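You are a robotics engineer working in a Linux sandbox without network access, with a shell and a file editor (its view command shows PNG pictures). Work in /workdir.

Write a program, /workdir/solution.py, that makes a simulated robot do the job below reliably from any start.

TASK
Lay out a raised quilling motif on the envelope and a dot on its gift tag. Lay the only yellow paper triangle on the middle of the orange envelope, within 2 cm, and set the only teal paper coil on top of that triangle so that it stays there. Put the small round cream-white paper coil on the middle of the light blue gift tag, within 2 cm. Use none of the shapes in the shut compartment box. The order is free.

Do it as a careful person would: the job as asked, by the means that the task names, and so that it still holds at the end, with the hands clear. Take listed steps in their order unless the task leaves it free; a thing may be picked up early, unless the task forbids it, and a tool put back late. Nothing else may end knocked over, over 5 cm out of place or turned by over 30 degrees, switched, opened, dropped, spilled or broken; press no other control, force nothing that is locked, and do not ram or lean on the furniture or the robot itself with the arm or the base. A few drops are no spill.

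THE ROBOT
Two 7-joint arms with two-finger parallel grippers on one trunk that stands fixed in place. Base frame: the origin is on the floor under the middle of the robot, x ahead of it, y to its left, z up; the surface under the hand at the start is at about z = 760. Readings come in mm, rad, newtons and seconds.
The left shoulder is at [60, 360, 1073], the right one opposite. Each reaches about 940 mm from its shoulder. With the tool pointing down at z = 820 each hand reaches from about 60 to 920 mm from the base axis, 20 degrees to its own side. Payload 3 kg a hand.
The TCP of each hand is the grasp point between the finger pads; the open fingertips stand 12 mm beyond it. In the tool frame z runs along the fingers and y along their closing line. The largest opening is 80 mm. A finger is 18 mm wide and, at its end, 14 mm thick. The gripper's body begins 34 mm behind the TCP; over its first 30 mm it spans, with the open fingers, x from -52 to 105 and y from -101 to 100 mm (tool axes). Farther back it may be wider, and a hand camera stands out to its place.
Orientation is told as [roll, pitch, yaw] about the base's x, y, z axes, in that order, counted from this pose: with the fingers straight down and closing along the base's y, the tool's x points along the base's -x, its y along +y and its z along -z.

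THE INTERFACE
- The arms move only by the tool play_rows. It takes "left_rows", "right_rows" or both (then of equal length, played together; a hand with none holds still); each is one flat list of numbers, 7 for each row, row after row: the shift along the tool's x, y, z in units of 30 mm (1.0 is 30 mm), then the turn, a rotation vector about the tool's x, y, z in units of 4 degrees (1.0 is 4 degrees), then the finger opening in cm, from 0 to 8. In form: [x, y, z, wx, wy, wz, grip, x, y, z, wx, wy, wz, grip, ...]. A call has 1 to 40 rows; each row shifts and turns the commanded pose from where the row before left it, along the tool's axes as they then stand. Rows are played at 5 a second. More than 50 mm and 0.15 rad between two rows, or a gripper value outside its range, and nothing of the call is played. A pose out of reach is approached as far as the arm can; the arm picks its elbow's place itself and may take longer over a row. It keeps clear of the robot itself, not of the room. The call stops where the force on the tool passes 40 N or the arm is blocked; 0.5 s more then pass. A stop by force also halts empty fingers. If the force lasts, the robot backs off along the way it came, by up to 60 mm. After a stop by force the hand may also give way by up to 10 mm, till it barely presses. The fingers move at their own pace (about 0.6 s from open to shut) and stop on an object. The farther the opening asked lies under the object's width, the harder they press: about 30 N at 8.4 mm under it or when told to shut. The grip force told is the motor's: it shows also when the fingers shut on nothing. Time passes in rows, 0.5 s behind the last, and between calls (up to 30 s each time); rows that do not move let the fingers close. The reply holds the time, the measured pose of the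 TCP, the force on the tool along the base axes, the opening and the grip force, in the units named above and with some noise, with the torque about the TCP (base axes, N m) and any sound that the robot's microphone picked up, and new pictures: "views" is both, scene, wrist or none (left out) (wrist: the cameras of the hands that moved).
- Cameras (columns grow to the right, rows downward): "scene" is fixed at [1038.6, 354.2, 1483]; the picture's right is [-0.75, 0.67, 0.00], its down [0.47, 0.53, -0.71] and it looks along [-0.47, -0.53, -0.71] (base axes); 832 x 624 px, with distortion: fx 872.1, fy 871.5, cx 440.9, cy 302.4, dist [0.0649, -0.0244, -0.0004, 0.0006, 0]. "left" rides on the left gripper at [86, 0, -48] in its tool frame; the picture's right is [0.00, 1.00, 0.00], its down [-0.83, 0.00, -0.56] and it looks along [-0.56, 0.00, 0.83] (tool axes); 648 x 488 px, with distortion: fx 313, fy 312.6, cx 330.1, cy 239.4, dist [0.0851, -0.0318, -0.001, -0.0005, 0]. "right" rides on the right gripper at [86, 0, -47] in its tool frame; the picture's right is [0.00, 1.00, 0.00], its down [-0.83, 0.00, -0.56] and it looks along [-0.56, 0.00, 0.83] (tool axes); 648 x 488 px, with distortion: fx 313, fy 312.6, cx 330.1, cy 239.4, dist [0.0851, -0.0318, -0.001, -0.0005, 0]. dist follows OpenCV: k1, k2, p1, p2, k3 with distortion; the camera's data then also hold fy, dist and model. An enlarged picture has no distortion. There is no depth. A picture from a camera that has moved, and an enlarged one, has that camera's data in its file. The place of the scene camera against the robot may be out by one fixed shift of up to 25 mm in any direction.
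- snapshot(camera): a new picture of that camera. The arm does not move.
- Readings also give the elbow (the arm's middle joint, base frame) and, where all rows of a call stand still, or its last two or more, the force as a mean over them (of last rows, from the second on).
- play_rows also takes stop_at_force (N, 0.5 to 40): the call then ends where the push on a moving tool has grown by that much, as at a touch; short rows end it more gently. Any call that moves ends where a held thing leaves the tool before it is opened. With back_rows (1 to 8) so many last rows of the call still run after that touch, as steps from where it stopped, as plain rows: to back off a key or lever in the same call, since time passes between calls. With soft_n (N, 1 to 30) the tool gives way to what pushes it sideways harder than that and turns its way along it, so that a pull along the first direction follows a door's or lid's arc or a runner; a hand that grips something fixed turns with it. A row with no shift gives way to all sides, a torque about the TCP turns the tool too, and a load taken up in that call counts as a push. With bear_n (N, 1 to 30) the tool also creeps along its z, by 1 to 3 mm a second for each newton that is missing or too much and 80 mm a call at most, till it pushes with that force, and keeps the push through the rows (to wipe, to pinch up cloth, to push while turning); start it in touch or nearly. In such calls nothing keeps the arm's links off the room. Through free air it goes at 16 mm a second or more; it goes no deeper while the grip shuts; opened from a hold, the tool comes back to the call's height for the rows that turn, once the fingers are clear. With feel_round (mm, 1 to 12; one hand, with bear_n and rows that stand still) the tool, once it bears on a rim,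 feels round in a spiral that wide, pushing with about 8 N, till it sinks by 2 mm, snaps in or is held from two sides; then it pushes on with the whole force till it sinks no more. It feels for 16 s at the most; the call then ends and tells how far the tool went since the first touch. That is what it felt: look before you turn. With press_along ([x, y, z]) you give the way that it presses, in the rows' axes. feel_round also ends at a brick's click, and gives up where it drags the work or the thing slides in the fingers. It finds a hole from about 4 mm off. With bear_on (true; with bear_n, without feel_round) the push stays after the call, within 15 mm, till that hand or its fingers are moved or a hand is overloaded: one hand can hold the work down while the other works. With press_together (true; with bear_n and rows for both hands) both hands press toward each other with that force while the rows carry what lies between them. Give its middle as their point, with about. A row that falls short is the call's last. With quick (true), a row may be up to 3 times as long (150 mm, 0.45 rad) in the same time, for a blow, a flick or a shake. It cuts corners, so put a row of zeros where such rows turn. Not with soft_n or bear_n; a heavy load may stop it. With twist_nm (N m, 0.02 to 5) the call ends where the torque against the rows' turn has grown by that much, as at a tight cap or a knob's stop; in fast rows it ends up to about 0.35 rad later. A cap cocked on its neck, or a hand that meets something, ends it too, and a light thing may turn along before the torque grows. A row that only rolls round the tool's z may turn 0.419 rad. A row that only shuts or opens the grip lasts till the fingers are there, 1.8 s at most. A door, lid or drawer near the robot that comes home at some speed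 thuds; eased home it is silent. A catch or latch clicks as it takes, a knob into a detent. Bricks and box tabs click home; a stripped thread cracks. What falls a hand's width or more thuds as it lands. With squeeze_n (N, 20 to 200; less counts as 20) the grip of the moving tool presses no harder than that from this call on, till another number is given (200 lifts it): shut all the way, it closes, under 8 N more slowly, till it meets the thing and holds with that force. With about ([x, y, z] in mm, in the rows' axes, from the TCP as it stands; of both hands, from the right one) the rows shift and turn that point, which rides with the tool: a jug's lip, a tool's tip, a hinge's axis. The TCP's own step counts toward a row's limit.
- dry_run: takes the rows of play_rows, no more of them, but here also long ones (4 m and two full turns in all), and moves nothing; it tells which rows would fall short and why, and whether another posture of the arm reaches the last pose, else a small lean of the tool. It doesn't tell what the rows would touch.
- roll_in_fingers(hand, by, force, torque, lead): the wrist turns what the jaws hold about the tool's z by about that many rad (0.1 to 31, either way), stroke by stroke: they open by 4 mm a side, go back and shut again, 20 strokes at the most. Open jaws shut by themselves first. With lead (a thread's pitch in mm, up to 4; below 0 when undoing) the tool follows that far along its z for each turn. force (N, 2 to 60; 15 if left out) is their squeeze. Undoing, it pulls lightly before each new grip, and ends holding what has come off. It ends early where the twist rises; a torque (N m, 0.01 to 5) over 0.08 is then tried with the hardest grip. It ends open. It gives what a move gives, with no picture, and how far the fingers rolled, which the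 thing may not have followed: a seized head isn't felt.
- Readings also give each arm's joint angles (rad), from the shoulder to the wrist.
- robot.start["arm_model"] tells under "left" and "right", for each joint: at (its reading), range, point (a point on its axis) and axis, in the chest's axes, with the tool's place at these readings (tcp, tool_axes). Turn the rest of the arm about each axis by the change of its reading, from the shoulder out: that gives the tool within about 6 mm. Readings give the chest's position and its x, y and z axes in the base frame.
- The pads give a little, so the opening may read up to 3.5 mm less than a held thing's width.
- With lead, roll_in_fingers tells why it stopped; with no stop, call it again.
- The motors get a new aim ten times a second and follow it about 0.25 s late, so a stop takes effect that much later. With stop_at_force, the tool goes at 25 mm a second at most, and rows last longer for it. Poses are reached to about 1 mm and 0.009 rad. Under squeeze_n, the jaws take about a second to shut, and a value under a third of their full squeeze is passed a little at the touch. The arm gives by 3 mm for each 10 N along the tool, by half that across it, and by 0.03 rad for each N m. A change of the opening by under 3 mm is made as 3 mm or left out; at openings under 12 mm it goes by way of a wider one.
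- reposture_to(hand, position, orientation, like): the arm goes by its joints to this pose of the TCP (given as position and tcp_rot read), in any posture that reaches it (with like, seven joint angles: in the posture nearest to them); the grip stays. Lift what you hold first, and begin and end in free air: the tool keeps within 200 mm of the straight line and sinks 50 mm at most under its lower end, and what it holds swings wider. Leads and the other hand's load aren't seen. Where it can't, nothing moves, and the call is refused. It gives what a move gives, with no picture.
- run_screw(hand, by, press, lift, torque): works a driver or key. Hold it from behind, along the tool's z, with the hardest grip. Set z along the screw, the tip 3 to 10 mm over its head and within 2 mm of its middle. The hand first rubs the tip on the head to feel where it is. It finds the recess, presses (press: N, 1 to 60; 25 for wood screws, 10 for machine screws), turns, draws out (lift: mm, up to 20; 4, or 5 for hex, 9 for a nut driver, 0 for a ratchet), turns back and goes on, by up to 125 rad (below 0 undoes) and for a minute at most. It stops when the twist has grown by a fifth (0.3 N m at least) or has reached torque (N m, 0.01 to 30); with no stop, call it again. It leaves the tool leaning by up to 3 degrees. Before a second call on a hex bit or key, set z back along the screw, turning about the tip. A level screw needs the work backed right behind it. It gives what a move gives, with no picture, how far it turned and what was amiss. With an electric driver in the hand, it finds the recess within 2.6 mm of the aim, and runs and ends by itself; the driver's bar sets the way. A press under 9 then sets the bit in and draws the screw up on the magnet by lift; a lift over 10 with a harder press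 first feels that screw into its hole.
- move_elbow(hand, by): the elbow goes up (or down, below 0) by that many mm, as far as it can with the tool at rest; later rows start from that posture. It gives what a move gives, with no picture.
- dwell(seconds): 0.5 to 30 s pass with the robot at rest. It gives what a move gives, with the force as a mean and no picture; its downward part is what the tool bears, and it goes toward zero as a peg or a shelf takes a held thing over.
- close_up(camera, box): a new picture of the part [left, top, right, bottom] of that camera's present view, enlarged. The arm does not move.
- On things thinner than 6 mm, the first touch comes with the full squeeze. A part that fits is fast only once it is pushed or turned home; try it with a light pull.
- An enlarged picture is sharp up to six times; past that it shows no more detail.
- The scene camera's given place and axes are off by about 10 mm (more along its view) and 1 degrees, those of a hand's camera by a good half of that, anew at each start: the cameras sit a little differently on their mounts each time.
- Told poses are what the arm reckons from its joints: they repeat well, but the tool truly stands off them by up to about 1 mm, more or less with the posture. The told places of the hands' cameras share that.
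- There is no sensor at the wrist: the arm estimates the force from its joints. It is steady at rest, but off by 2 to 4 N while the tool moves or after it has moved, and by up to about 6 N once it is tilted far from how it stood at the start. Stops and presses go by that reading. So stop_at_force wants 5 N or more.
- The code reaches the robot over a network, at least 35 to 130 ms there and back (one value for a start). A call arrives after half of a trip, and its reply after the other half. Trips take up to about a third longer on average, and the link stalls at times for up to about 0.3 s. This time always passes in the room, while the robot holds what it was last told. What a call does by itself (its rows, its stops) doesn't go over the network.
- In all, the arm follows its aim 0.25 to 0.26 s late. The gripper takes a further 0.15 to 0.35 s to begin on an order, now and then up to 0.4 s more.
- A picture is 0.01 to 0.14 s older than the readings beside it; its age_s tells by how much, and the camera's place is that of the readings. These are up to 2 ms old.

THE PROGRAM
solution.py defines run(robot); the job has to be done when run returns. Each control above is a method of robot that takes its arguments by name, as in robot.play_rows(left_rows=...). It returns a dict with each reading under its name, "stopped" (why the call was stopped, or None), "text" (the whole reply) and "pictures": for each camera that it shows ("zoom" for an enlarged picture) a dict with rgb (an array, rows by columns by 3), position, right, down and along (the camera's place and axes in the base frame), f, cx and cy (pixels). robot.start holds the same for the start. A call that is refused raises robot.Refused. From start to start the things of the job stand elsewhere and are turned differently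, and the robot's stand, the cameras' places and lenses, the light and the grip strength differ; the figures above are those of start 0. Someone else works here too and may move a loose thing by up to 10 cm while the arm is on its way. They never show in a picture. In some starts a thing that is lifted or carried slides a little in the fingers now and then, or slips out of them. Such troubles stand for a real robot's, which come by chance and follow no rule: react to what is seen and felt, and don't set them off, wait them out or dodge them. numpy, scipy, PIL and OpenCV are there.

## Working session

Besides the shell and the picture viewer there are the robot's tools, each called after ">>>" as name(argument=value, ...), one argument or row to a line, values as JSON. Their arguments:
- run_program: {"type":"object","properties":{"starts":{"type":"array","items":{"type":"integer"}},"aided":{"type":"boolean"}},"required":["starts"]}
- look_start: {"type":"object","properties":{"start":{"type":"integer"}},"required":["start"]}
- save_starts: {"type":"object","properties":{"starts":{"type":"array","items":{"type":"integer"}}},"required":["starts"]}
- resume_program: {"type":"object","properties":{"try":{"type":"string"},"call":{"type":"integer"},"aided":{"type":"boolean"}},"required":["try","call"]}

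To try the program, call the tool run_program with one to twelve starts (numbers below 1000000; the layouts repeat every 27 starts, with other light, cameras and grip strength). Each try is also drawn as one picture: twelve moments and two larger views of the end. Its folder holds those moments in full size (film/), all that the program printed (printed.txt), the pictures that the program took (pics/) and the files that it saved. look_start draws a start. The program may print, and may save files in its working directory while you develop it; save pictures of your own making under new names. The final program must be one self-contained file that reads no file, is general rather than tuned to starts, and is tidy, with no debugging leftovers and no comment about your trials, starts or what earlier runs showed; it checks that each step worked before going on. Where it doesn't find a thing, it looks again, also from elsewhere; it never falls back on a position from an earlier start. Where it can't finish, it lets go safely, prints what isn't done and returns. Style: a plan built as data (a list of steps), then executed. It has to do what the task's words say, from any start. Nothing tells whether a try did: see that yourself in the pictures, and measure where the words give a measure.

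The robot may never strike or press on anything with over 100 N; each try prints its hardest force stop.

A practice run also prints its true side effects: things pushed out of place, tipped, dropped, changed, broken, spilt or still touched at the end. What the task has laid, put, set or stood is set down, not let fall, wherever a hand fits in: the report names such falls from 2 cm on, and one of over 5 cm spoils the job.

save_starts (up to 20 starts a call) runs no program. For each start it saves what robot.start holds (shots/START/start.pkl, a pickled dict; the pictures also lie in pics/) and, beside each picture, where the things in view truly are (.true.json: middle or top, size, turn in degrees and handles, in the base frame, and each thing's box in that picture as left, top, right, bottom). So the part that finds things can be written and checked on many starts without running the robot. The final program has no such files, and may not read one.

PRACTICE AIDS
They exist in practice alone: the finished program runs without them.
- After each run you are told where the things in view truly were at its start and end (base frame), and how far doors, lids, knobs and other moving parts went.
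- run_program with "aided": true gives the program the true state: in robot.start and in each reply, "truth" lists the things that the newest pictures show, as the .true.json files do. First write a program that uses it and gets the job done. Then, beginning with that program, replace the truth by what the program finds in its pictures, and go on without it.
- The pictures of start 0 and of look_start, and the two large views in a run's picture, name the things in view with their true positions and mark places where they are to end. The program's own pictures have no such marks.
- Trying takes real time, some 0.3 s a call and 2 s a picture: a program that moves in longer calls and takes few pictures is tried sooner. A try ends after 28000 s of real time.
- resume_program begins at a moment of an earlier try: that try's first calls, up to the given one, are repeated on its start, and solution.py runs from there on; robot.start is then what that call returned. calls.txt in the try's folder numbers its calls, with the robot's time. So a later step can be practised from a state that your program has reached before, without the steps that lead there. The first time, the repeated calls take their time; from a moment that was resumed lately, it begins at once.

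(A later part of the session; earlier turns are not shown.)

```bash
cd /workdir && cp dev/main.py solution.py && wc -l solution.py && python3 -c "import ast;ast.parse(open('solution.py').read())" && sed -n 1,360p solution.py
```

```text
1053 solution.py
"""Lays a raised quilling motif on an envelope and a dot on its gift tag.

The hand cameras find everything. Each is first calibrated on the piece that its hand
goes for. A piece is measured from above, pinched, carried low along a free route and set
down by touch; then the result is measured, and the step is done anew if it doesn't hold.
Lengths are in mm and angles in rad; places are in the robot's base frame.
"""
from contextlib import contextmanager
from dataclasses import dataclass, replace
from itertools import product
from typing import Callable

import cv2
import numpy as np
from scipy import ndimage
from scipy.optimize import least_squares
from scipy.spatial.transform import Rotation

TABLE = 760.0               # height of the table top
TIP = 12.4                  # the fingertips stand this far beyond the TCP
TIP_GAP = 1.1               # they stay this far above what a gripped piece lies on
PAD = (18.0, 14.0)          # width and thickness of a fingertip
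PINCH = 3.0                 # the jaws are asked to close this much under a piece's width
SKIM = TABLE + 10           # height of a carried piece's underside where the way is free
BERTH = 38.0                # the way counts as free this far from anything that lies about
CLEAR = TABLE + 47          # TCP height at which the fingers clear what lies on the table
HOVER = TABLE + 52          # TCP height for the last look at a piece
STUDY = TABLE + 75          # TCP height for a close look
LOOKOUT = TABLE + 240       # TCP height for an overview
SHOULDER = (60.0, 360.0)    # of the left arm; the right one is opposite
REACH = (250.0, 795.0)      # of the TCP from its shoulder, seen from above
ACROSS = 580.0              # the TCP goes no farther sideways from its shoulder
FOLDED = 500.0              # nearer to its shoulder, a hand meets the table too hard to feel for it
YAW_LIMIT = 1.65            # over a quarter turn, so that every closing line is on offer
RECOGNISED = 0.38           # ring score from which something counts as a coil
CONFIRMED = 0.27            # ring score that will do for a coil that is known to be there
ATTEMPTS = 8                # for one step
ROUNDS = 4                  # through the whole plan

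# Places (x, y on the hand's own side, yaw) from which a hand looks over the table.
LOOKOUTS = [(370, 200, 0), (600, 200, 0), (560, 0, 0), (480, 430, 0),
            (640, 120, -1.1), (640, 260, 1.1), (320, 60, 0)]
PARK = (450, 450)


@dataclass(frozen=True)
class Thing:
    """likeness maps (lightness, redness, yellowness) to a score that is high on the thing."""
    name: str
    shape: str
    size: tuple
    height: float
    likeness: Callable


TRIANGLE = Thing('yellow triangle', 'triangle', (13, 18), 5.0,
                 lambda light, red, yellow: yellow - np.abs(red + 0.02))
TEAL = Thing('teal coil', 'coil', (8, 8), 5.0,
             lambda light, red, yellow: -red - 0.7 * np.abs(yellow))
CREAM = Thing('cream coil', 'coil', (7, 7), 5.0,
              lambda light, red, yellow: light - 1.6 * np.hypot(red + 0.01, yellow - 0.05))
ENVELOPE = Thing('orange envelope', 'sheet', (86, 195), 1.0,
                 lambda light, red, yellow: np.minimum(red, yellow + 0.05) * (yellow < 0.6))
TAG = Thing('light blue tag', 'sheet', (55, 90), 0.3,
            lambda light, red, yellow: (-yellow - 0.5 * red) * (np.abs(red + 0.11) < 0.15))


@dataclass(frozen=True)
class Step:
    """The piece is to lie on the base, at most `within` from its middle."""
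    piece: Thing
    base: Thing
    within: float


PLAN = [Step(CREAM, TAG, within=12),
        Step(TRIANGLE, ENVELOPE, within=14),
        Step(TEAL, TRIANGLE, within=2.8)]


class Setback(Exception):
    """Something went wrong that another attempt may mend."""


class Impasse(Setback):
    """A setback that another attempt at the same step won't mend."""


@dataclass
class Sighting:
    """Where a thing is: its middle, the height of its underside and its corner points."""
    xy: np.ndarray
    floor: float
    outline: np.ndarray
    tipped: bool = False    # a coil that lies on its side


@dataclass
class Grip:
    """TCP place and yaw for taking a piece, and the piece's width between the jaws."""
    xy: np.ndarray
    yaw: float
    width: float


@dataclass
class Load:
    """A held piece."""
    piece: Thing
    offset: np.ndarray      # of its middle, along the tool's x and y
    hang: float             # depth of its underside under the TCP
    refuge: np.ndarray      # where it can be put back
    room: Callable          # tells the free room along its way


def distance(a, b):
    return float(np.linalg.norm(np.subtract(a[:2], b[:2])))


def bearing(a, b):
    return np.arctan2(b[1] - a[1], b[0] - a[0])


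def heading(yaw):
    return np.array([np.cos(yaw), np.sin(yaw)])


def tool_axes(roll, pitch, yaw):
    return Rotation.from_euler('xyz', [roll, pitch, yaw]).as_matrix() @ np.diag([-1.0, 1.0, -1.0])


# ---------------------------------------------------------------- pictures

def log_colours(rgb):
    """Lightness, redness and yellowness; the last two don't change with exposure or shade."""
    red, green, blue = np.moveaxis(np.log(np.asarray(rgb, np.float32) + 3), -1, 0)
    return np.stack([(red + green + blue) / 3, red - green, green - blue])


def colour_cast(pictures):
    """The bare table's hue in a camera's overviews; all colours are counted from it."""
    _, red, yellow = np.mean([np.median(log_colours(picture['rgb'][40:280]), axis=(1, 2))
                              for picture in pictures], axis=0)
    return np.float32([0, red, yellow])[:, None, None]


@dataclass
class View:
    """A hand camera's picture with the tool's pose and the camera's mounting error."""
    picture: dict
    tcp: np.ndarray
    axes: np.ndarray
    mount: np.ndarray
    cast: np.ndarray

    @property
    def origin(self):
        return np.asarray(self.picture['position']) + self.axes @ self.mount[:3]

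    def project(self, points):
        """Pixels (column, row) at which the points show."""
        camera = self.picture
        turn = Rotation.from_rotvec(self.axes @ self.mount[3:]).as_matrix()
        frame = turn @ np.column_stack([camera['right'], camera['down'], camera['along']])
        local = (np.asarray(points, float) - self.origin) @ frame
        depth = np.maximum(local[..., 2], 1e-3)
        x = np.clip(local[..., 0] / depth, -1.4, 1.4)
        y = np.clip(local[..., 1] / depth, -1.1, 1.1)
        if camera.get('dist') is not None:
            k1, k2, p1, p2, k3 = camera['dist']
            r2 = x * x + y * y
            gain = 1 + r2 * (k1 + r2 * (k2 + r2 * k3))
            x, y = (x * gain + 2 * p1 * x * y + p2 * (r2 + 2 * x * x),
                    y * gain + 2 * p2 * x * y + p1 * (r2 + 2 * y * y))
        return np.stack([camera['cx'] + camera['f'] * x,
                         camera['cy'] + camera.get('fy', camera['f']) * y], -1)

    def relevel(self, xy, z, new_z):
        """Where the line of sight through (xy, z) is at the height new_z."""
        origin = self.origin
        return origin[:2] + (xy - origin[:2]) * (origin[2] - new_z) / (origin[2] - z)


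class Map:
    """A square part of a view, laid flat on the level plane at height z."""

    def __init__(self, view, centre, half, step, z, past_fingers=False):
        count = int(half / step)
        self.step, self.cast = step, view.cast
        self.xy = centre[:2] + step * np.dstack(np.mgrid[-count:count + 1, -count:count + 1])
        pixels = view.project(np.dstack([self.xy, np.full(self.xy.shape[:2], z)])).astype(np.float32)
        rgb = view.picture['rgb'].astype(np.float32)
        self.rgb = cv2.remap(rgb, pixels, None, cv2.INTER_LINEAR, borderMode=cv2.BORDER_REPLICATE)
        rows, columns = rgb.shape[:2]
        if not past_fingers:
            rows = min(rows, view.project(view.tcp + view.axes @ [PAD[0] / 2 + 4, 0, TIP + 4])[1])
        self.seen = (pixels >= 0).all(-1) & (pixels < [columns - 1, rows - 1]).all(-1)

    def colours(self, blur):
        return log_colours(cv2.GaussianBlur(self.rgb, (0, 0), blur / self.step)) - self.cast

    def backdrop(self, width):
        """The colours without the things that are small against that width."""
        rgb = cv2.medianBlur(self.rgb.astype(np.uint8), int(width / self.step) | 1)
        return log_colours(rgb) - self.cast

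    def cells(self, xy):
        return np.round((xy - self.xy[0, 0]) / self.step).astype(np.int32)


def without_specks(mask, cells):
    return cv2.morphologyEx(mask.astype(np.uint8), cv2.MORPH_OPEN, np.ones((cells, cells), np.uint8))


def grown(mask, cells):
    return cv2.dilate(mask.astype(np.uint8), np.ones((2 * cells + 1,) * 2, np.uint8)) > 0


def find_spots(view, piece):
    """(cost, xy) of the spots in a wide view that have the piece's colour and size."""
    flat = Map(view, view.tcp, 1.6 * (view.origin[2] - TABLE), 1.0, TABLE + piece.height / 2)
    colours = flat.colours(0.9)
    score = piece.likeness(*colours) - np.maximum(piece.likeness(*flat.backdrop(35)), 0)
    labels, _ = ndimage.label((score > 0.16) & flat.seen)
    spots = []
    for label, box in enumerate(ndimage.find_objects(labels), 1):
        blob = labels[box] == label
        peak = score[box][blob].max()
        core = blob & (score[box] > 0.45 * peak)
        if peak < 0.22 or not 12 <= core.sum() <= 500:
            continue
        points = flat.xy[box][core]
        size = 4 * np.sqrt(np.maximum(np.linalg.eigvalsh(np.cov(points.T)), 0.01))
        misfit = np.abs(np.log(size / np.add(piece.size, [0, 1])))
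        if misfit[0] > 0.55 or misfit[1] > 0.65:
            continue
        around = tuple(slice(max(span.start - 18, 0), span.stop + 18) for span in box)
        ring = flat.seen[around] & ~grown(labels[around] == label, 4)
        ground = colours[(slice(None), *around)][:, ring]
        if ground.size == 0:
            continue
        unrest = np.percentile(np.abs(ground - np.median(ground, axis=1, keepdims=True)), 70, axis=1)
        cost = 2 * misfit.sum() + 4 * unrest.sum() + 3 * max(0.4 - peak, 0)
        if piece is CREAM:
            _, red, yellow = np.median(colours[(slice(None), *box)][:, core], axis=1)
            if yellow < -0.08:
                continue
            cost += 10 * np.hypot(red + 0.01, yellow - 0.05)
        spots.append((cost, points.mean(0)))
    return spots


def find_sheets(view, sheet):
    """(cost, Sighting, is it wholly in view) of the patches in a wide view that may be the sheet.

    The light's hue varies over the table, so the patches are cut out at several levels.
    """
    flat = Map(view, view.tcp, 1.6 * (view.origin[2] - TABLE), 1.5, TABLE + sheet.height)
    score = sheet.likeness(*flat.colours(1.2))
    border = ~ndimage.binary_erosion(flat.seen, iterations=3)
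    found = []
    for level in np.arange(0.06, 0.3, 0.03):
        labels, _ = ndimage.label(without_specks((score > level) & flat.seen, 5))
        areas = np.bincount(labels.ravel()) * flat.step ** 2
        for label in 1 + np.flatnonzero(np.abs(areas[1:] / np.prod(sheet.size) - 0.8) < 0.65):
            patch = labels == label
            ring = grown(patch, 6) & ~grown(patch, 2) & flat.seen
            if not ring.any() or np.median(score[patch]) - np.median(score[ring]) < 0.13:
                continue
            rectangle = cv2.minAreaRect(flat.xy[patch].astype(np.float32))
            size = np.sort(rectangle[1]) + flat.step
            misfit, fill = np.abs(np.log(size / sheet.size)).max(), areas[label] / size.prod()
            whole = not (patch & border).any()
            if not whole or (misfit < 0.22 and fill > 0.75):
                sighting = Sighting(np.array(rectangle[0]), TABLE, cv2.boxPoints(rectangle))
                found.append((misfit + 1 - fill + (0 if whole else 1), sighting, whole))
    found.sort(key=lambda entry: entry[0])
    return [entry for index, entry in enumerate(found)
            if all(distance(entry[1].xy, better[1].xy) > sheet.size[0] for better in found[:index])]


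def rough_places(view, thing):
    """(cost, xy) of whatever may be the thing in a wide view, the likeliest first."""
    if thing.shape == 'sheet':
        places = [(cost, sighting.xy) for cost, sighting, _ in find_sheets(view, thing)]
    else:
        places = find_spots(view, thing)
    return sorted(places, key=lambda place: place[0])


def measure_coil(view, coil, near, half, floor, least_score):
    """Finds the point that the edges of the coil's turns run round."""
    flat = Map(view, near, half, 0.12, floor + coil.height, past_fingers=True)
    light = flat.colours(0.09)[0]
    slope = (cv2.Sobel(light, -1, 0, 1) + 1j * cv2.Sobel(light, -1, 1, 0)) / (8 * flat.step)
    edges = slope ** 2 / ((np.abs(slope) + 1e-6) * (np.abs(slope) + 0.15)) * flat.seen
    radius = coil.size[0] / 2
    count = int((radius + 0.3) / flat.step)
    arm = np.tensordot([1, 1j], np.mgrid[-count:count + 1, -count:count + 1] * flat.step, 1)
    disc = (np.abs(arm) > 0.7) & (np.abs(arm) < radius + 0.3)
    rings = disc * np.exp(2j * np.angle(arm)) / disc.sum()
    score = sum(cv2.filter2D(np.float32(part(edges)), -1, np.float32(part(rings)))
                for part in (np.real, np.imag))
    light, red, yellow = flat.colours(1.2)
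    if coil is CREAM:
        score *= (np.abs(red) < 0.13) & (np.abs(yellow - 0.1) < 0.19)
    else:
        score *= coil.likeness(light, red, yellow) > 0.3
    best = np.unravel_index(np.argmax(score), score.shape)
    if score[best] < least_score:
        return None
    rim = radius * heading(np.linspace(0, 2 * np.pi, 72, endpoint=False)).T
    return Sighting(flat.xy[best], floor, flat.xy[best] + rim)


def measure_footprint(view, piece, near, half, floor):
    """The footprint is what the silhouette covers at the piece's foot and at its top alike."""
    inside = True
    for z in (floor, floor + piece.height):
        flat = Map(view, near, half, 0.15, z, past_fingers=True)
        colours = flat.colours(0.25)
        score = piece.likeness(*colours)
        mask = without_specks((score > 0.22 + max(np.median(score), 0)) & flat.seen, 3)
        if not mask.any():
            return None
        under_coil = without_specks(TEAL.likeness(*colours) > 0.25, 3)
        labels, _ = ndimage.label(grown(mask | under_coil, 5))
        mask &= labels == 1 + np.argmax(np.bincount(labels[mask > 0])[1:])
        hull = cv2.fillConvexPoly(np.zeros_like(mask), cv2.convexHull(cv2.findNonZero(mask)), 1)
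        inside = inside & (hull > 0)
    points = flat.xy[inside]
    if not 0.42 < len(points) * flat.step ** 2 / np.prod(piece.size) < 1.1:
        return None
    outline = cv2.convexHull(points.astype(np.float32))[:, 0]
    widths = np.ptp(outline @ heading(np.radians(np.arange(0, 180, 3))), axis=0)
    if np.abs(np.log([widths.min() / piece.size[0], widths.max() / piece.size[1]])).max() > 0.33:
        return None
    return Sighting(points.mean(0), floor, outline)


def measure(view, piece, near, half, floor, least_score=CONFIRMED):
    """Measures a loose piece in an enlarged view, given the height of its underside."""
    if piece.shape == 'triangle':
        return measure_footprint(view, piece, near, half, floor)
    return measure_coil(view, piece, near, half, floor, least_score)


def floor_at(view, xy):
    """Height of the bare table or of the envelope, whichever is at that place."""
    ground = Map(view, xy, 18, 0.5, TABLE, past_fingers=True)
    on_envelope = np.mean(ENVELOPE.likeness(*ground.colours(0.5)) > 0.15) > 0.3
    return TABLE + ENVELOPE.height * on_envelope


def examine(view, piece, near, half):
    """Measures a loose piece in a steep, enlarged view, and makes out what it lies on."""
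    floor = floor_at(view, near)
    found = measure(view, piece, near, half, floor, RECOGNISED)
    triangle = found and piece.shape == 'coil' and measure(view, TRIANGLE, found.xy, 24, floor)
    if triangle:
```

```bash
cd /workdir && sed -n 360,720p solution.py
```

```text
    if triangle:
        raised = view.relevel(found.xy, floor + piece.height, floor + TRIANGLE.height + piece.height)
        if cv2.pointPolygonTest(triangle.outline, tuple(map(float, raised)), True) > -0.3:
            return Sighting(raised, floor + TRIANGLE.height, found.outline + raised - found.xy)
    return found


def measure_tipped(view, coil, near):
    """Measures a coil from straight above, if it lies on its side."""
    floor = floor_at(view, near)
    found = measure_footprint(view, replace(coil, size=(6, 9)), near, 12, floor + 1.5)
    if found is None or grip_at(found, axis_of(found) + np.pi / 2, 0).width > coil.height + 1.5:
        return None
    face = measure_coil(view, coil, found.xy, 7, floor, RECOGNISED)
    return None if face else replace(found, floor=floor, tipped=True)


def axis_of(found):
    """The yaw of a tipped coil's axis, along which it is narrowest."""
    yaws = np.radians(np.arange(-90, 90))
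    return yaws[np.argmin(np.ptp(found.outline @ heading(yaws), axis=0))]


def free_room(view, centre, half, known):
    """Returns a function that tells how far places are from whatever lies on the table.

    Sheets don't count, nor do the `known` (Thing, Sighting) pairs; what is out of view does.
    From close by, the hand's own shadows call for more slack in lightness.
    """
    step, slack, margin = (0.5, 1.7, 2) if view.tcp[2] < STUDY + 50 else (1.5, 1.0, 4)
    flat = Map(view, centre, half, step, TABLE + 3)
    colours = flat.colours(step)
    light, red, yellow = colours - flat.backdrop(70)
    tinted = (np.hypot(red, yellow) > 0.1) & (np.hypot(*colours[1:]) > 0.12)
    odd = tinted | (light > 0.2 * slack) | (light < -0.4 * slack)
    harmless = np.zeros(odd.shape, np.uint8)
    for sheet in (ENVELOPE, TAG):
        like = sheet.likeness(*colours) > 0.12
        harmless |= like & grown(without_specks(like, int(20 / step)), int(15 / step))
    for thing, found in known:
        silhouette = np.vstack([view.relevel(found.outline, z, TABLE + 3)
                                for z in (found.floor, found.floor + thing.height)])
        hull = cv2.convexHull(flat.cells(silhouette)[:, ::-1].copy())
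        covered = cv2.fillConvexPoly(np.zeros_like(harmless), hull, 1)
        harmless |= covered if thing.shape == 'sheet' else grown(covered, margin)
    odd &= ~grown(harmless, int(1 / step) + 1)
    clutter = without_specks(odd, int(1.5 / step) + 1) | ~flat.seen
    room = cv2.distanceTransform(1 - clutter, cv2.DIST_L2, 5) * step
    return lambda places: room[tuple(np.clip(flat.cells(places), 0, len(room) - 1).T)]


def grip_at(found, yaw, shift):
    """The grip across the piece at that yaw, `shift` ahead of its middle."""
    ahead, across = heading(yaw), heading(yaw + np.pi / 2)
    extent = (found.outline - found.xy) @ across
    middle = (extent.max() + extent.min()) / 2
    return Grip(found.xy + shift * ahead + middle * across, yaw, np.ptp(extent))


def jaw_gap(width):
    return width + 12


def choose_grip(view, piece, found, failed_yaws):
    """(yaw, shift) of a grip that the piece can't turn out of, with room for the fingers."""
    room = free_room(view, found.xy, 48, [(piece, found)])
    options = []
    for yaw in np.linspace(-YAW_LIMIT, YAW_LIMIT, 67):
        if grip_at(found, yaw, 0).width > min(grip_at(found, yaw + turn, 0).width
                                              for turn in np.linspace(-0.2, 0.2, 9)) + 0.06:
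            continue
        for shift in (0, -3, 3, -5.5, 5.5):
            grip = grip_at(found, yaw, shift)
            side = np.linspace(grip.width / 2 + 1, jaw_gap(grip.width) / 2 + PAD[1], 20)
            ahead, across = np.meshgrid(np.linspace(-PAD[0] / 2, PAD[0] / 2, 19), np.r_[side, -side])
            under = grip.xy + np.outer(ahead, heading(yaw)) + np.outer(across, heading(yaw + np.pi / 2))
            clearance = np.minimum(room(under), 9)
            merit = clearance.min() - 20 * np.mean(clearance == 0) - 0.8 * abs(yaw) - 0.6 * abs(shift)
            merit -= 4 * sum(abs(yaw - failed) < 0.35 for failed in failed_yaws)
            options.append((merit, yaw, shift))
    if not options:
        raise Setback(f'the {piece.name} offers no sound grip')
    return max(options)[1:]


def choose_route(room, reachable, start, end):
    """Legs (goal, is the way to it free) of the straight or bent route with the least clutter."""
    aside = heading(bearing(start, end) + np.pi / 2)
    routes = []
    for share, bend in product((0.5, 0.2, 0.8), (0, -25, 25, -50, 50, -75, 75)):
        corner = reachable(start + share * (end - start) + bend * aside)
        legs, cost = [], abs(bend) / 4
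        for first, last in ((start, corner), (corner, end)):
            points = np.linspace(first, last, int(distance(first, last) / 8) + 2)
            roomy = room(points) > BERTH
            free = roomy[:-1] & roomy[1:]
            changes = np.append(free[:-1] != free[1:], True)
            legs += zip(points[1:][changes], free[changes])
            cost += 0 if free.all() else 40 + distance(first, last) * np.mean(~free)
        routes.append((cost, legs))
    return min(routes, key=lambda route: route[0])[1]


def fit_mount(views, points):
    """The mounting error (shift, turn) under which all views put a piece at the same place.

    Also returns that place and the largest disagreement that is left.
    """
    pixels = [view.project(point) for view, point in zip(views, points)]
    height = points[0][2]

    def misses(guess):
        place = np.append(guess[6:], height)
        return np.concatenate([(replace(view, mount=guess[:6]).project(place) - pixel)
                               * np.linalg.norm(place - view.origin) / view.picture['f']
                               for view, pixel in zip(views, pixels)])

    spread = np.array([6, 6, 6, 0.012, 0.012, 0.012])
    fit = least_squares(lambda guess: np.append(misses(guess) / 0.2, guess[:6] / spread),
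                        np.append(views[0].mount, points[0][:2]), x_scale=np.append(spread, [6, 6]))
    return fit.x[:6], fit.x[6:], np.abs(misses(fit.x)).max()


# ---------------------------------------------------------------- a hand

class Hand:
    """One arm with its gripper and camera. The tool always points straight down."""

    def __init__(self, robot, side):
        self.robot, self.side = robot, side
        self.sign = 1 if side == 'left' else -1
        self.shoulder = np.array(SHOULDER) * [1, self.sign]
        self.reading = robot.start
        self.aim, self.aim_axes = self.position, self.axes
        self.opening = 80.0
        self.load = None
        self.mount = np.zeros(6)
        self.calibrated = False
        self.cast = None
        self.last_view = None
        self.tip = TIP

    @property
    def position(self):
        return np.array(self.reading[f'{self.side}_position'], float)

    @property
    def axes(self):
        return tool_axes(*self.reading[f'{self.side}_tcp_rot'])

    @property
    def width(self):
        return self.reading[f'{self.side}_gripper_width']

    def reachable(self, xy):
        """The place nearest to xy that the TCP reaches."""
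        arm = np.asarray(xy[:2], float) - self.shoulder
        arm[1] = np.clip(arm[1], -ACROSS, ACROSS)
        length = np.linalg.norm(arm)
        return self.shoulder + arm * np.clip(length, *REACH) / length

    def shortfall(self, xy):
        return distance(xy, self.reachable(xy))

    def holds(self):
        return self.width > self.opening + 0.7 and self.reading[f'{self.side}_gripper_force'] > 1

    def play(self, target, axes, step, rest, **options):
        """Plays a straight move and `rest` still rows; returns why it was stopped, or None."""
        shift = target - self.aim
        turn = Rotation.from_matrix(self.aim_axes.T @ axes).as_rotvec()
        count = int(max(np.linalg.norm(shift) / step, np.linalg.norm(turn) / 0.1)) + 1
        rows, jaws = [], self.opening / 10
        for index in range(count):
            frame = self.aim_axes @ Rotation.from_rotvec(turn * index / count).as_matrix()
            rows.append([*(frame.T @ shift / count / 30), *(np.degrees(turn / count) / 4), jaws])
        rows += [[0] * 6 + [jaws]] * rest
        stopped = None
        while rows and not stopped:
            batch, rows = rows[:40], rows[40:]
            self.reading = self.robot.play_rows(**{f'{self.side}_rows': np.ravel(batch).tolist()},
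                                                views='none', **options)
            stopped = self.reading['stopped']
        error = self.position - target
        if stopped or np.linalg.norm(error) > 1.3:
            self.aim, self.aim_axes = self.position, self.axes
        else:
            self.aim, self.aim_axes = target + error / 2, axes
        if self.load and not self.holds():
            self.recheck_load()
        return stopped

    def recheck_load(self):
        """Lets the fingers settle; if the piece is gone, opens them so that nothing rides along."""
        load, self.load = self.load, None
        self.set_jaws(self.opening)
        if not self.holds():
            self.set_jaws(jaw_gap(load.piece.size[0]))
            raise Setback(f'the {load.piece.name} slipped out of the fingers')
        self.load = load

    def move(self, xy=None, z=None, yaw=None, step=30.0):
        """Goes in a straight line, and makes sure that it arrives."""
        target = np.array([*(self.aim[:2] if xy is None else xy[:2]), self.aim[2] if z is None else z])
        axes = self.aim_axes if yaw is None else tool_axes(0, 0, yaw)
        for _ in range(3):
            stopped = self.play(target, axes, step, rest=2)
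            if stopped:
                raise Setback(f'the {self.side} hand was stopped: {stopped}')
            askew = Rotation.from_matrix(self.axes.T @ axes).magnitude()
            if np.linalg.norm(self.position - target) < 1.5 and askew < 0.03:
                return
        if np.linalg.norm(self.position - target) > 4 or askew > 0.06:
            raise Setback(f'the {self.side} hand does not reach {np.round(target)}')

    def rise(self, z=CLEAR):
        if self.position[2] < z - 2:
            self.move(z=z, step=8)

    def travel(self, xy, z, yaw=0.0):
        self.rise()
        self.move(self.reachable(xy), z, yaw)

    def park(self):
        place = np.array(PARK) * [1, self.sign]
        if distance(self.position, place) > 10:
            self.rise(STUDY)
            self.move(place, LOOKOUT, 0.0)

    def poise(self, grip):
        self.set_jaws(jaw_gap(grip.width))
        self.travel(grip.xy, HOVER, grip.yaw)

    def carry(self, xy):
        """Takes the held piece to xy, close above the table wherever the way is free."""
        for goal, free in choose_route(self.load.room, self.reachable, self.aim[:2], self.reachable(xy)):
            height = SKIM + self.load.hang if free else CLEAR
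            if abs(self.aim[2] - height) > 1.5:
                self.move(z=height, step=6)
            self.move(goal, height, 0.0, step=15)

    def set_jaws(self, opening):
        """Waits till the fingers have that opening or press on something."""
        self.opening = float(np.clip(opening, 0, 80))
        for _ in range(3):
            self.play(self.aim, self.aim_axes, 1, rest=3, squeeze_n=20)
            if self.holds() or abs(self.width - self.opening) < 1.5:
                return

    def creep(self, lowest):
        """Goes slowly down to that TCP height; returns the height of a contact on the way, or None.

        The force reading is coarse, so a stop far above `lowest` has to repeat to count.
        """
        before = np.inf
        while self.play(np.append(self.aim[:2], lowest), self.aim_axes, 0.5, rest=1, stop_at_force=5):
            height = self.position[2]
            if height < lowest + 5.2 or height > before - 0.7:
                return height
            before = height
        return None

    def touch_down(self, expected):
        """Creeps to a contact that is expected at that TCP height; returns its height."""
        height = self.creep(expected - 4)
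        if height is None:
            raise Setback(f'the {self.side} hand felt nothing under it')
        return height

    def view(self, picture):
        return View(picture, self.position, self.axes, self.mount, self.cast)

    def look(self):
        self.last_view = self.view(self.robot.snapshot(camera=self.side)['pictures'][self.side])
        return self.last_view

    def look_at(self, point, half):
        """An enlarged view that reaches `half` mm to each side of the point."""
        lens = replace(self.last_view, mount=self.mount)
        point = lens.tcp + lens.axes @ self.axes.T @ (np.asarray(point) - self.position)
        size = np.array(lens.picture['rgb'].shape[1::-1])
        reach = max(lens.picture['f'] * half / np.linalg.norm(point - lens.origin), size[0] / 12)
        reach = np.minimum(reach * size / size[0], size / 2)
        middle = np.clip(lens.project(point), reach, size - reach)
        box = [int(edge) for edge in (*(middle - reach), *(middle + reach))]
        return self.view(self.robot.close_up(camera=self.side, box=box)['pictures']['zoom'])

    def look_down(self, xy):
        """An enlarged view from nearly straight above, with the fingers off to the hand's own side."""
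        yaw = 1.3 * self.sign
        self.travel(xy + 66 * heading(yaw), STUDY, yaw)
        return self.look_at([*xy, TABLE + 5], 34)


# ---------------------------------------------------------------- the job

class Job:
    def __init__(self, robot):
        self.hands = [Hand(robot, 'left'), Hand(robot, 'right')]
        self.places = {}        # where each thing was last seen or let go
        self.released = {}      # where the fingers last were at each piece
        self.laid = set()       # pieces that were set down and have not been found wanting since
        self.approved = {}      # where each piece lay when its step was last seen to hold
        self.undone = {step: 'it was not begun' for step in PLAN}

    def use(self, hand):
        """Makes room for the hand."""
        for other in self.hands:
            if other is not hand:
                other.park()
        return hand

    def hand_for(self, *places):
        """The hand that reaches the first place and, as far as it can, the others too."""
        def effort(hand):
            return (max(hand.shortfall(places[0]) - 4, 0),
                    max(max(hand.shortfall(place) - 10, 0) for place in places),
                    sum(distance(place, hand.shoulder) for place in places))
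        return min(self.hands, key=effort)

    # Finding things

    def overview(self, hand, x, y, yaw):
        self.use(hand).travel((x, y * hand.sign), LOOKOUT, yaw * hand.sign)
        return hand.look()

    def survey(self):
        """Notes roughly where the things of the plan are."""
        views = []
        for hand in self.hands:
            overviews = [self.overview(hand, *lookout) for lookout in LOOKOUTS[:2]]
            hand.cast = colour_cast([view.picture for view in overviews])
            views += [replace(view, cast=hand.cast) for view in overviews]
        for thing in {thing for step in PLAN for thing in (step.piece, step.base)}:
            places = [place for view in views for place in rough_places(view, thing)]
            if places:
                self.places[thing] = min(places, key=lambda place: place[0])[1]

    def leads(self, thing, partner):
        """Yields (place, yaw to look from): the last known place, then what a search turns up."""
        last = self.places.get(thing)
        hands = self.hands
        if last is not None:
            yield last, 0.0
            hand = self.hand_for(last, *partner)
            self.use(hand).travel(last + [20, 0], TABLE + 170)
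            for _, place in rough_places(hand.look(), thing)[:2]:
                yield place, 0.0
            hands = sorted(hands, key=lambda other: other is not hand)
        for lookouts in (LOOKOUTS[:3], LOOKOUTS[3:]):
            for hand in hands:
                for x, y, yaw in lookouts:
                    for _, place in rough_places(self.overview(hand, x, y, yaw), thing)[:2]:
                        yield place, yaw * hand.sign
        if last is not None:
            yield from ((last, yaw) for yaw in (-1.3, 1.3))

    def locate(self, thing, goal=None):
        """Returns the hand that has looked and what it measured; `goal` guides the choice of hand."""
        partner = [] if goal is None else [goal]
        tried = []
```

```bash
cd /workdir && sed -n 720,1100p solution.py
```

```text
        tried = []
        for place, yaw in self.leads(thing, partner):
            repeats = sum(distance(place, xy) < 12 and abs(yaw - turn) < 0.5 for xy, turn in tried)
            if repeats > 1:
                continue
            tried.append((place, yaw))
            hand = self.hand_for(place, *partner)
            if hand.shortfall(place) > 60:
                continue
            study = self.study_sheet if thing.shape == 'sheet' else self.study_piece
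            found = study(self.use(hand), thing, place, yaw)
            if found:
                self.places[thing] = found.xy
                return hand, found
        self.places.pop(thing, None)
        raise Impasse(f'the {thing.name} is nowhere to be seen')

    def study_sheet(self, hand, sheet, place, yaw):
        for _ in range(2):
            hand.travel(place - 30 * heading(yaw), TABLE + 170, yaw)
            found = [entry for entry in find_sheets(hand.look(), sheet)
                     if distance(entry[1].xy, place) < 160]
            if not found:
                return None
            _, sighting, whole = min(found, key=lambda entry: entry[0])
            if whole:
                return sighting
            place = sighting.xy
        return None

    def study_piece(self, hand, piece, place, yaw):
        hand.travel(place + 35 * heading(yaw), STUDY, yaw)
        half = 30 if hand.calibrated else 42
        found = examine(hand.look_at([*place, TABLE + piece.height], half), piece, place, half)
        if not hand.calibrated:
            return found and self.calibrate(hand, piece, found)
        handled = piece in self.released and distance(place, self.released[piece]) < 120
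        if piece.shape == 'coil' and handled and not (found and piece in self.laid):
            return self.study_fallen(hand, piece, found.xy if found else place) or found
        return found

    def study_fallen(self, hand, coil, place):
        """A fallen coil may lie on its side, or on a corner of the triangle; two more views tell."""
        view = hand.look_down(place)
        found = measure_tipped(view, coil, place) or examine(view, coil, place, 24)
        if found is None or found.tipped:
            return found
        floor = floor_at(view, found.xy)
        hand.move(hand.reachable(found.xy), HOVER)
        view = hand.look_at([*found.xy, floor + coil.height], 24)
        aslant = [measure(view, coil, found.xy, 10, floor + lift) for lift in (0, TRIANGLE.height)]
        return min(filter(None, aslant), key=lambda seen: distance(seen.xy, found.xy), default=found)

    def calibrate(self, hand, piece, found):
        """Views the piece from several poses to learn how the camera sits on the hand.

        Where a pose shows too little, a steeper view with less shade takes its place.
        """
        poses = [((35, 0), STUDY, 0), ((0, 0), HOVER, 0.9), ((0, 0), HOVER, 0), ((0, 0), HOVER, -0.9),
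                 ((0, 35), STUDY + 50, 0), ((35, 0), STUDY, 0)]
        views, points = [], []
        for offset, z, yaw in poses:
            for place, height in ((found.xy + offset, z), (found.xy + 35 * heading(yaw), STUDY)):
                hand.travel(place, height, yaw)
                view = hand.look_at([*found.xy, found.floor + piece.height], 34)
                seen = measure(view, piece, found.xy, 34, found.floor)
                if seen:
                    break
            else:
                return None
            views.append(view)
            points.append([*seen.xy, found.floor + piece.height])
        mount, xy, disagreement = fit_mount(views, points)
        if disagreement > 0.9:
            return None
        hand.mount, hand.calibrated = mount, True
        return examine(replace(view, mount=mount), piece, xy, 24)

    # Moving things

    def scout(self, hand, start, end, known):
        """Looks across the way that a piece is to take; returns the free room there."""
        middle = (start + end) / 2
        yaw = 0.7 * (bearing(start, end) % np.pi - np.pi / 2)
        hand.travel(middle - 30 * heading(yaw), LOOKOUT, yaw)
        return free_room(hand.look(), middle, distance(start, end) / 2 + 110, known)

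    @contextmanager
    def handling(self, hand, piece):
        """Sees to it that the hand ends empty, and notes where the piece is left."""
        try:
            yield
        finally:
            if hand.load:
                self.put_back(hand)
            self.places[piece] = self.released[piece] = hand.position[:2]

    def pick(self, hand, piece, found, room, failed_yaws):
        """Chooses a grip, takes a last look from above it and pinches the piece."""
        hand.travel(found.xy + [20, 0], STUDY)
        yaw, shift = choose_grip(hand.look(), piece, found, failed_yaws)
        hand.poise(grip_at(found, yaw, shift))
        view = hand.look_at([*found.xy, found.floor + piece.height], 24)
        seen = measure(view, piece, found.xy, 24, found.floor)
        if seen is None:    # it may only lean away, or lie in the hand's shadow
            seen = measure(hand.look_down(found.xy), piece, found.xy, 24, found.floor)
            hand.poise(grip_at(found, yaw, shift))
        if seen is None or distance(seen.xy, found.xy) > 3:
            raise Setback(f'the {piece.name} is no longer where it was')
        failed_yaws.append(yaw)
        self.pinch(hand, piece, seen, grip_at(seen, yaw, shift), room)
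        failed_yaws.pop()

    def pinch(self, hand, piece, seen, grip, room):
        """Lowers the poised fingers round the piece and closes them."""
        if hand.shortfall(grip.xy) > 8:
            raise Setback(f'the {piece.name} is out of reach')
        self.laid.discard(piece)
        contact = seen.floor + hand.tip
        hand.move(grip.xy, contact + piece.height + 3, grip.yaw, step=6)
        if seen.floor < TABLE + TRIANGLE.height and distance(grip.xy, hand.shoulder) > FOLDED:
            height = hand.touch_down(contact)
        else:
            height = hand.creep(contact + TIP_GAP + 0.3)
        if height is not None:
            if height > contact + 3:
                raise Setback(f'a finger came down on something by the {piece.name}')
            hand.tip = height - seen.floor
            hand.move(grip.xy, height + TIP_GAP, step=2)
        hand.set_jaws(grip.width - PINCH)
        if not hand.holds() or hand.width > grip.width + 2.5:
            hand.set_jaws(jaw_gap(grip.width))
            raise Setback(f'the fingers did not close on the {piece.name}')
        offset = np.array([(seen.xy - hand.position[:2]) @ hand.axes[:2, 0],
                           (seen.xy - grip.xy) @ hand.axes[:2, 1]])
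        hand.load = Load(piece, offset, hand.position[2] - seen.floor, seen.xy, room)

    def let_go(self, hand):
        """Eases the pressure on a piece that has been set down, opens and lifts the fingers off it."""
        piece, hand.load = hand.load.piece, None
        hand.move(z=hand.position[2] + 0.8)
        hand.set_jaws(jaw_gap(hand.width))
        self.laid.add(piece)
        hand.rise()

    def set_on_level(self, hand, xy, floor):
        """Carries the held piece to xy and sets it down on the table or a sheet."""
        load = hand.load
        hand.carry(xy - tool_axes(0, 0, 0)[:2, :2] @ load.offset)
        hand.move(z=floor + load.hang + 6.5, step=6)
        if hand.touch_down(floor + load.hang) > floor + load.hang + 4:
            raise Impasse(f'something lies where the {load.piece.name} is to go')
        self.let_go(hand)

    def set_on_piece(self, hand, base, target):
        """Comes down beside the base, slides over it and centres the held coil by sight."""
        load, top = hand.load, target.floor + base.height
        over = top + load.hang + 5
        beside = min(target.xy + [[0, 34], [0, -34]],
                     key=lambda place: distance(place, load.refuge) + 50 * hand.shortfall(place))
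        if distance(load.refuge, target.xy) < 34:
            load.refuge = beside
        hand.carry(beside)
        hand.move(z=over, step=6)
        seen = measure(hand.look_at([*target.xy, top], 28), base, target.xy, 28, target.floor)
        if seen is None or distance(seen.xy, target.xy) > 6:
            raise Setback(f'the {base.name} is no longer where it was')
        held = self.held_place(hand, hand.position[2] - load.hang)
        offset = hand.axes[:2, :2] @ load.offset if held is None else held - hand.position[:2]
        for _ in range(4):
            hand.move(seen.xy - offset, over, step=6)
            hand.touch_down(top + load.hang)
            held = self.held_place(hand, top)
            if held is None or distance(held, seen.xy) < 1.5:
                return self.let_go(hand)
            offset = held - hand.position[:2]
            hand.move(z=over, step=3)
        raise Setback(f'the {load.piece.name} could not be centred')

    def held_place(self, hand, floor):
        """Middle of the held piece, given the height of its underside; None if it can't be made out."""
        piece = hand.load.piece
        view = hand.look_at([*hand.position[:2], floor + piece.height / 2], 24)
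        seen = measure_footprint(view, piece, hand.position, 20, floor)
        return seen and seen.xy

    def set_aside(self, hand, place):
        """Sets the held piece down on a free spot short of the place; returns that spot."""
        inwards = bearing(place, hand.shoulder)
        spots = hand.reachable(place) + [depth * heading(inwards + turn)
                                         for depth, turn in product((30, 60), (0, -0.9, 0.9))]
        spot = spots[np.argmax(np.minimum(hand.load.room(spots), BERTH))]
        self.set_on_level(hand, spot, TABLE)
        return spot

    def put_back(self, hand):
        """Sets the held piece down at its refuge or, failing that, under the hand."""
        load = hand.load
        try:
            self.set_on_level(hand, load.refuge, TABLE)
        except Setback:
            if hand.load:
                hand.creep(TABLE + load.hang)
                self.let_go(hand)

    def tip_back(self, hand, coil, found):
        """Takes a coil that lies on its side into the open and tips it back onto its face.

        One that has tumbled off the triangle has its top at the end that points away from there.
        """
        room = self.scout(self.use(hand), found.xy, found.xy, known=[])
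        yaw = axis_of(found)
        end = 1 if (found.xy - self.places.get(TRIANGLE, hand.shoulder)) @ heading(yaw) > 0 else -1
        grip = min((grip_at(found, yaw, shift * end) for shift in (7.5, 4, 0)),
                   key=lambda grip: max(hand.shortfall(grip.xy), 6))
        with self.handling(hand, coil):
            hand.poise(grip)
            self.pinch(hand, coil, found, grip, room)
            spot = self.set_aside(hand, found.xy)
        for _ in range(4):
            found = measure_tipped(hand.look_down(spot), coil, spot)
            if found is None:
                return
            self.places[coil] = spot = found.xy
            self.topple(hand, coil, found, end)

    def topple(self, hand, coil, found, end):
        """Pushes at one end of a tipped coil with a rising stroke, so that it turns rather than slides."""
        yaw = axis_of(found)
        stroke = np.append(-end * heading(yaw), 0.6)
        contact = np.append(found.xy - stroke[:2] * (PAD[0] + coil.height) / 2, found.floor + hand.tip + 4)
        first, last = contact - 3 * stroke, contact + 8 * stroke
        hand.set_jaws(0)
        hand.travel(first, HOVER, yaw)
        hand.move(z=first[2] + 7, step=6)
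        if hand.creep(first[2]) is not None:
            raise Setback(f'a finger came down on something by the {coil.name}')
        hand.move(last, last[2], step=2)
        hand.rise()

    def carry_out(self, step, failed_yaws):
        """Moves the step's piece onto its base."""
        hand, found = self.locate(step.piece, self.places.get(step.base))
        if found.tipped:
            return self.tip_back(hand, step.piece, found)
        _, target = self.locate(step.base, found.xy)
        if distance(target.xy, self.approved.get(step.base, target.xy)) > 5:
            raise Impasse(f'the {step.base.name} has been moved since it was laid')
        known = [(step.piece, found), (step.base, target)]
        room = self.scout(self.use(hand), found.xy, hand.reachable(target.xy), known)
        with self.handling(hand, step.piece):
            self.pick(hand, step.piece, found, room, failed_yaws)
            if hand.shortfall(target.xy) > (step.within - 3 if step.base.shape == 'sheet' else 8):
                self.set_aside(hand, target.xy)     # for the other hand to take over
            elif step.base.shape == 'sheet':
                self.set_on_level(hand, target.xy, target.floor + step.base.height)
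            else:
                self.set_on_piece(hand, step.base, target)

    # Running the plan

    def fault(self, step):
        """What is still wrong with the step's result, or None."""
        if step.piece not in self.laid:
            return 'it has not been set down there'
        _, found = self.locate(step.piece, self.places.get(step.base))
        if found.tipped:
            return f'the {step.piece.name} lies on its side'
        _, base = self.locate(step.base, found.xy)
        off = distance(found.xy, base.xy)
        if off > step.within:
            return f'the {step.piece.name} lies {off:.0f} mm from the middle of the {step.base.name}'
        if found.floor < base.floor + step.base.height - 2:
            return f'the {step.piece.name} is not on top of the {step.base.name}'
        return None

    def perform(self, step):
        """Works on the step until its result is seen to hold; returns whether it held at once."""
        failed_yaws = []
        for attempt in range(ATTEMPTS + 1):
            try:
                fault = self.fault(step)
                if fault is None:
                    self.undone.pop(step, None)
                    self.approved[step.piece] = self.places[step.piece]
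                    return attempt == 0
                self.undone[step] = fault
                if step.piece in self.laid:
                    print(f'Checked: {fault}.')
                    self.laid.remove(step.piece)
                if attempt < ATTEMPTS:
                    self.carry_out(step, failed_yaws)
            except Setback as setback:
                print(f'Setback: {setback}.')
                self.undone[step] = str(setback)
                if isinstance(setback, Impasse):
                    break
        return False

    def execute(self):
        """Goes through the plan until, in one pass, every step is found to hold."""
        for _ in range(ROUNDS):
            settled = True
            for step in PLAN:
                if any(earlier.piece is step.base for earlier in self.undone):
                    self.undone[step] = f'the {step.base.name} is not in its place'
                else:
                    settled &= self.perform(step)
            if settled:
                return

    def withdraw(self):
        """Leaves both hands empty and clear of the table."""
        for hand in self.hands:
            try:
                if hand.load:
                    self.put_back(hand)
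                hand.park()
            except (Setback, hand.robot.Refused) as trouble:
                print(f'The {hand.side} hand could not be parked: {trouble}.')


def run(robot):
    job = Job(robot)
    try:
        job.survey()
        job.execute()
    except (Setback, robot.Refused) as trouble:
        print(f'Had to stop: {trouble}.')
    job.withdraw()
    for step, reason in job.undone.items():
        print(f'Not done: {step.piece.name} on the {step.base.name}, as {reason}.')
    if not job.undone:
        print('Done: the motif is on the envelope and the dot is on the tag.')
```

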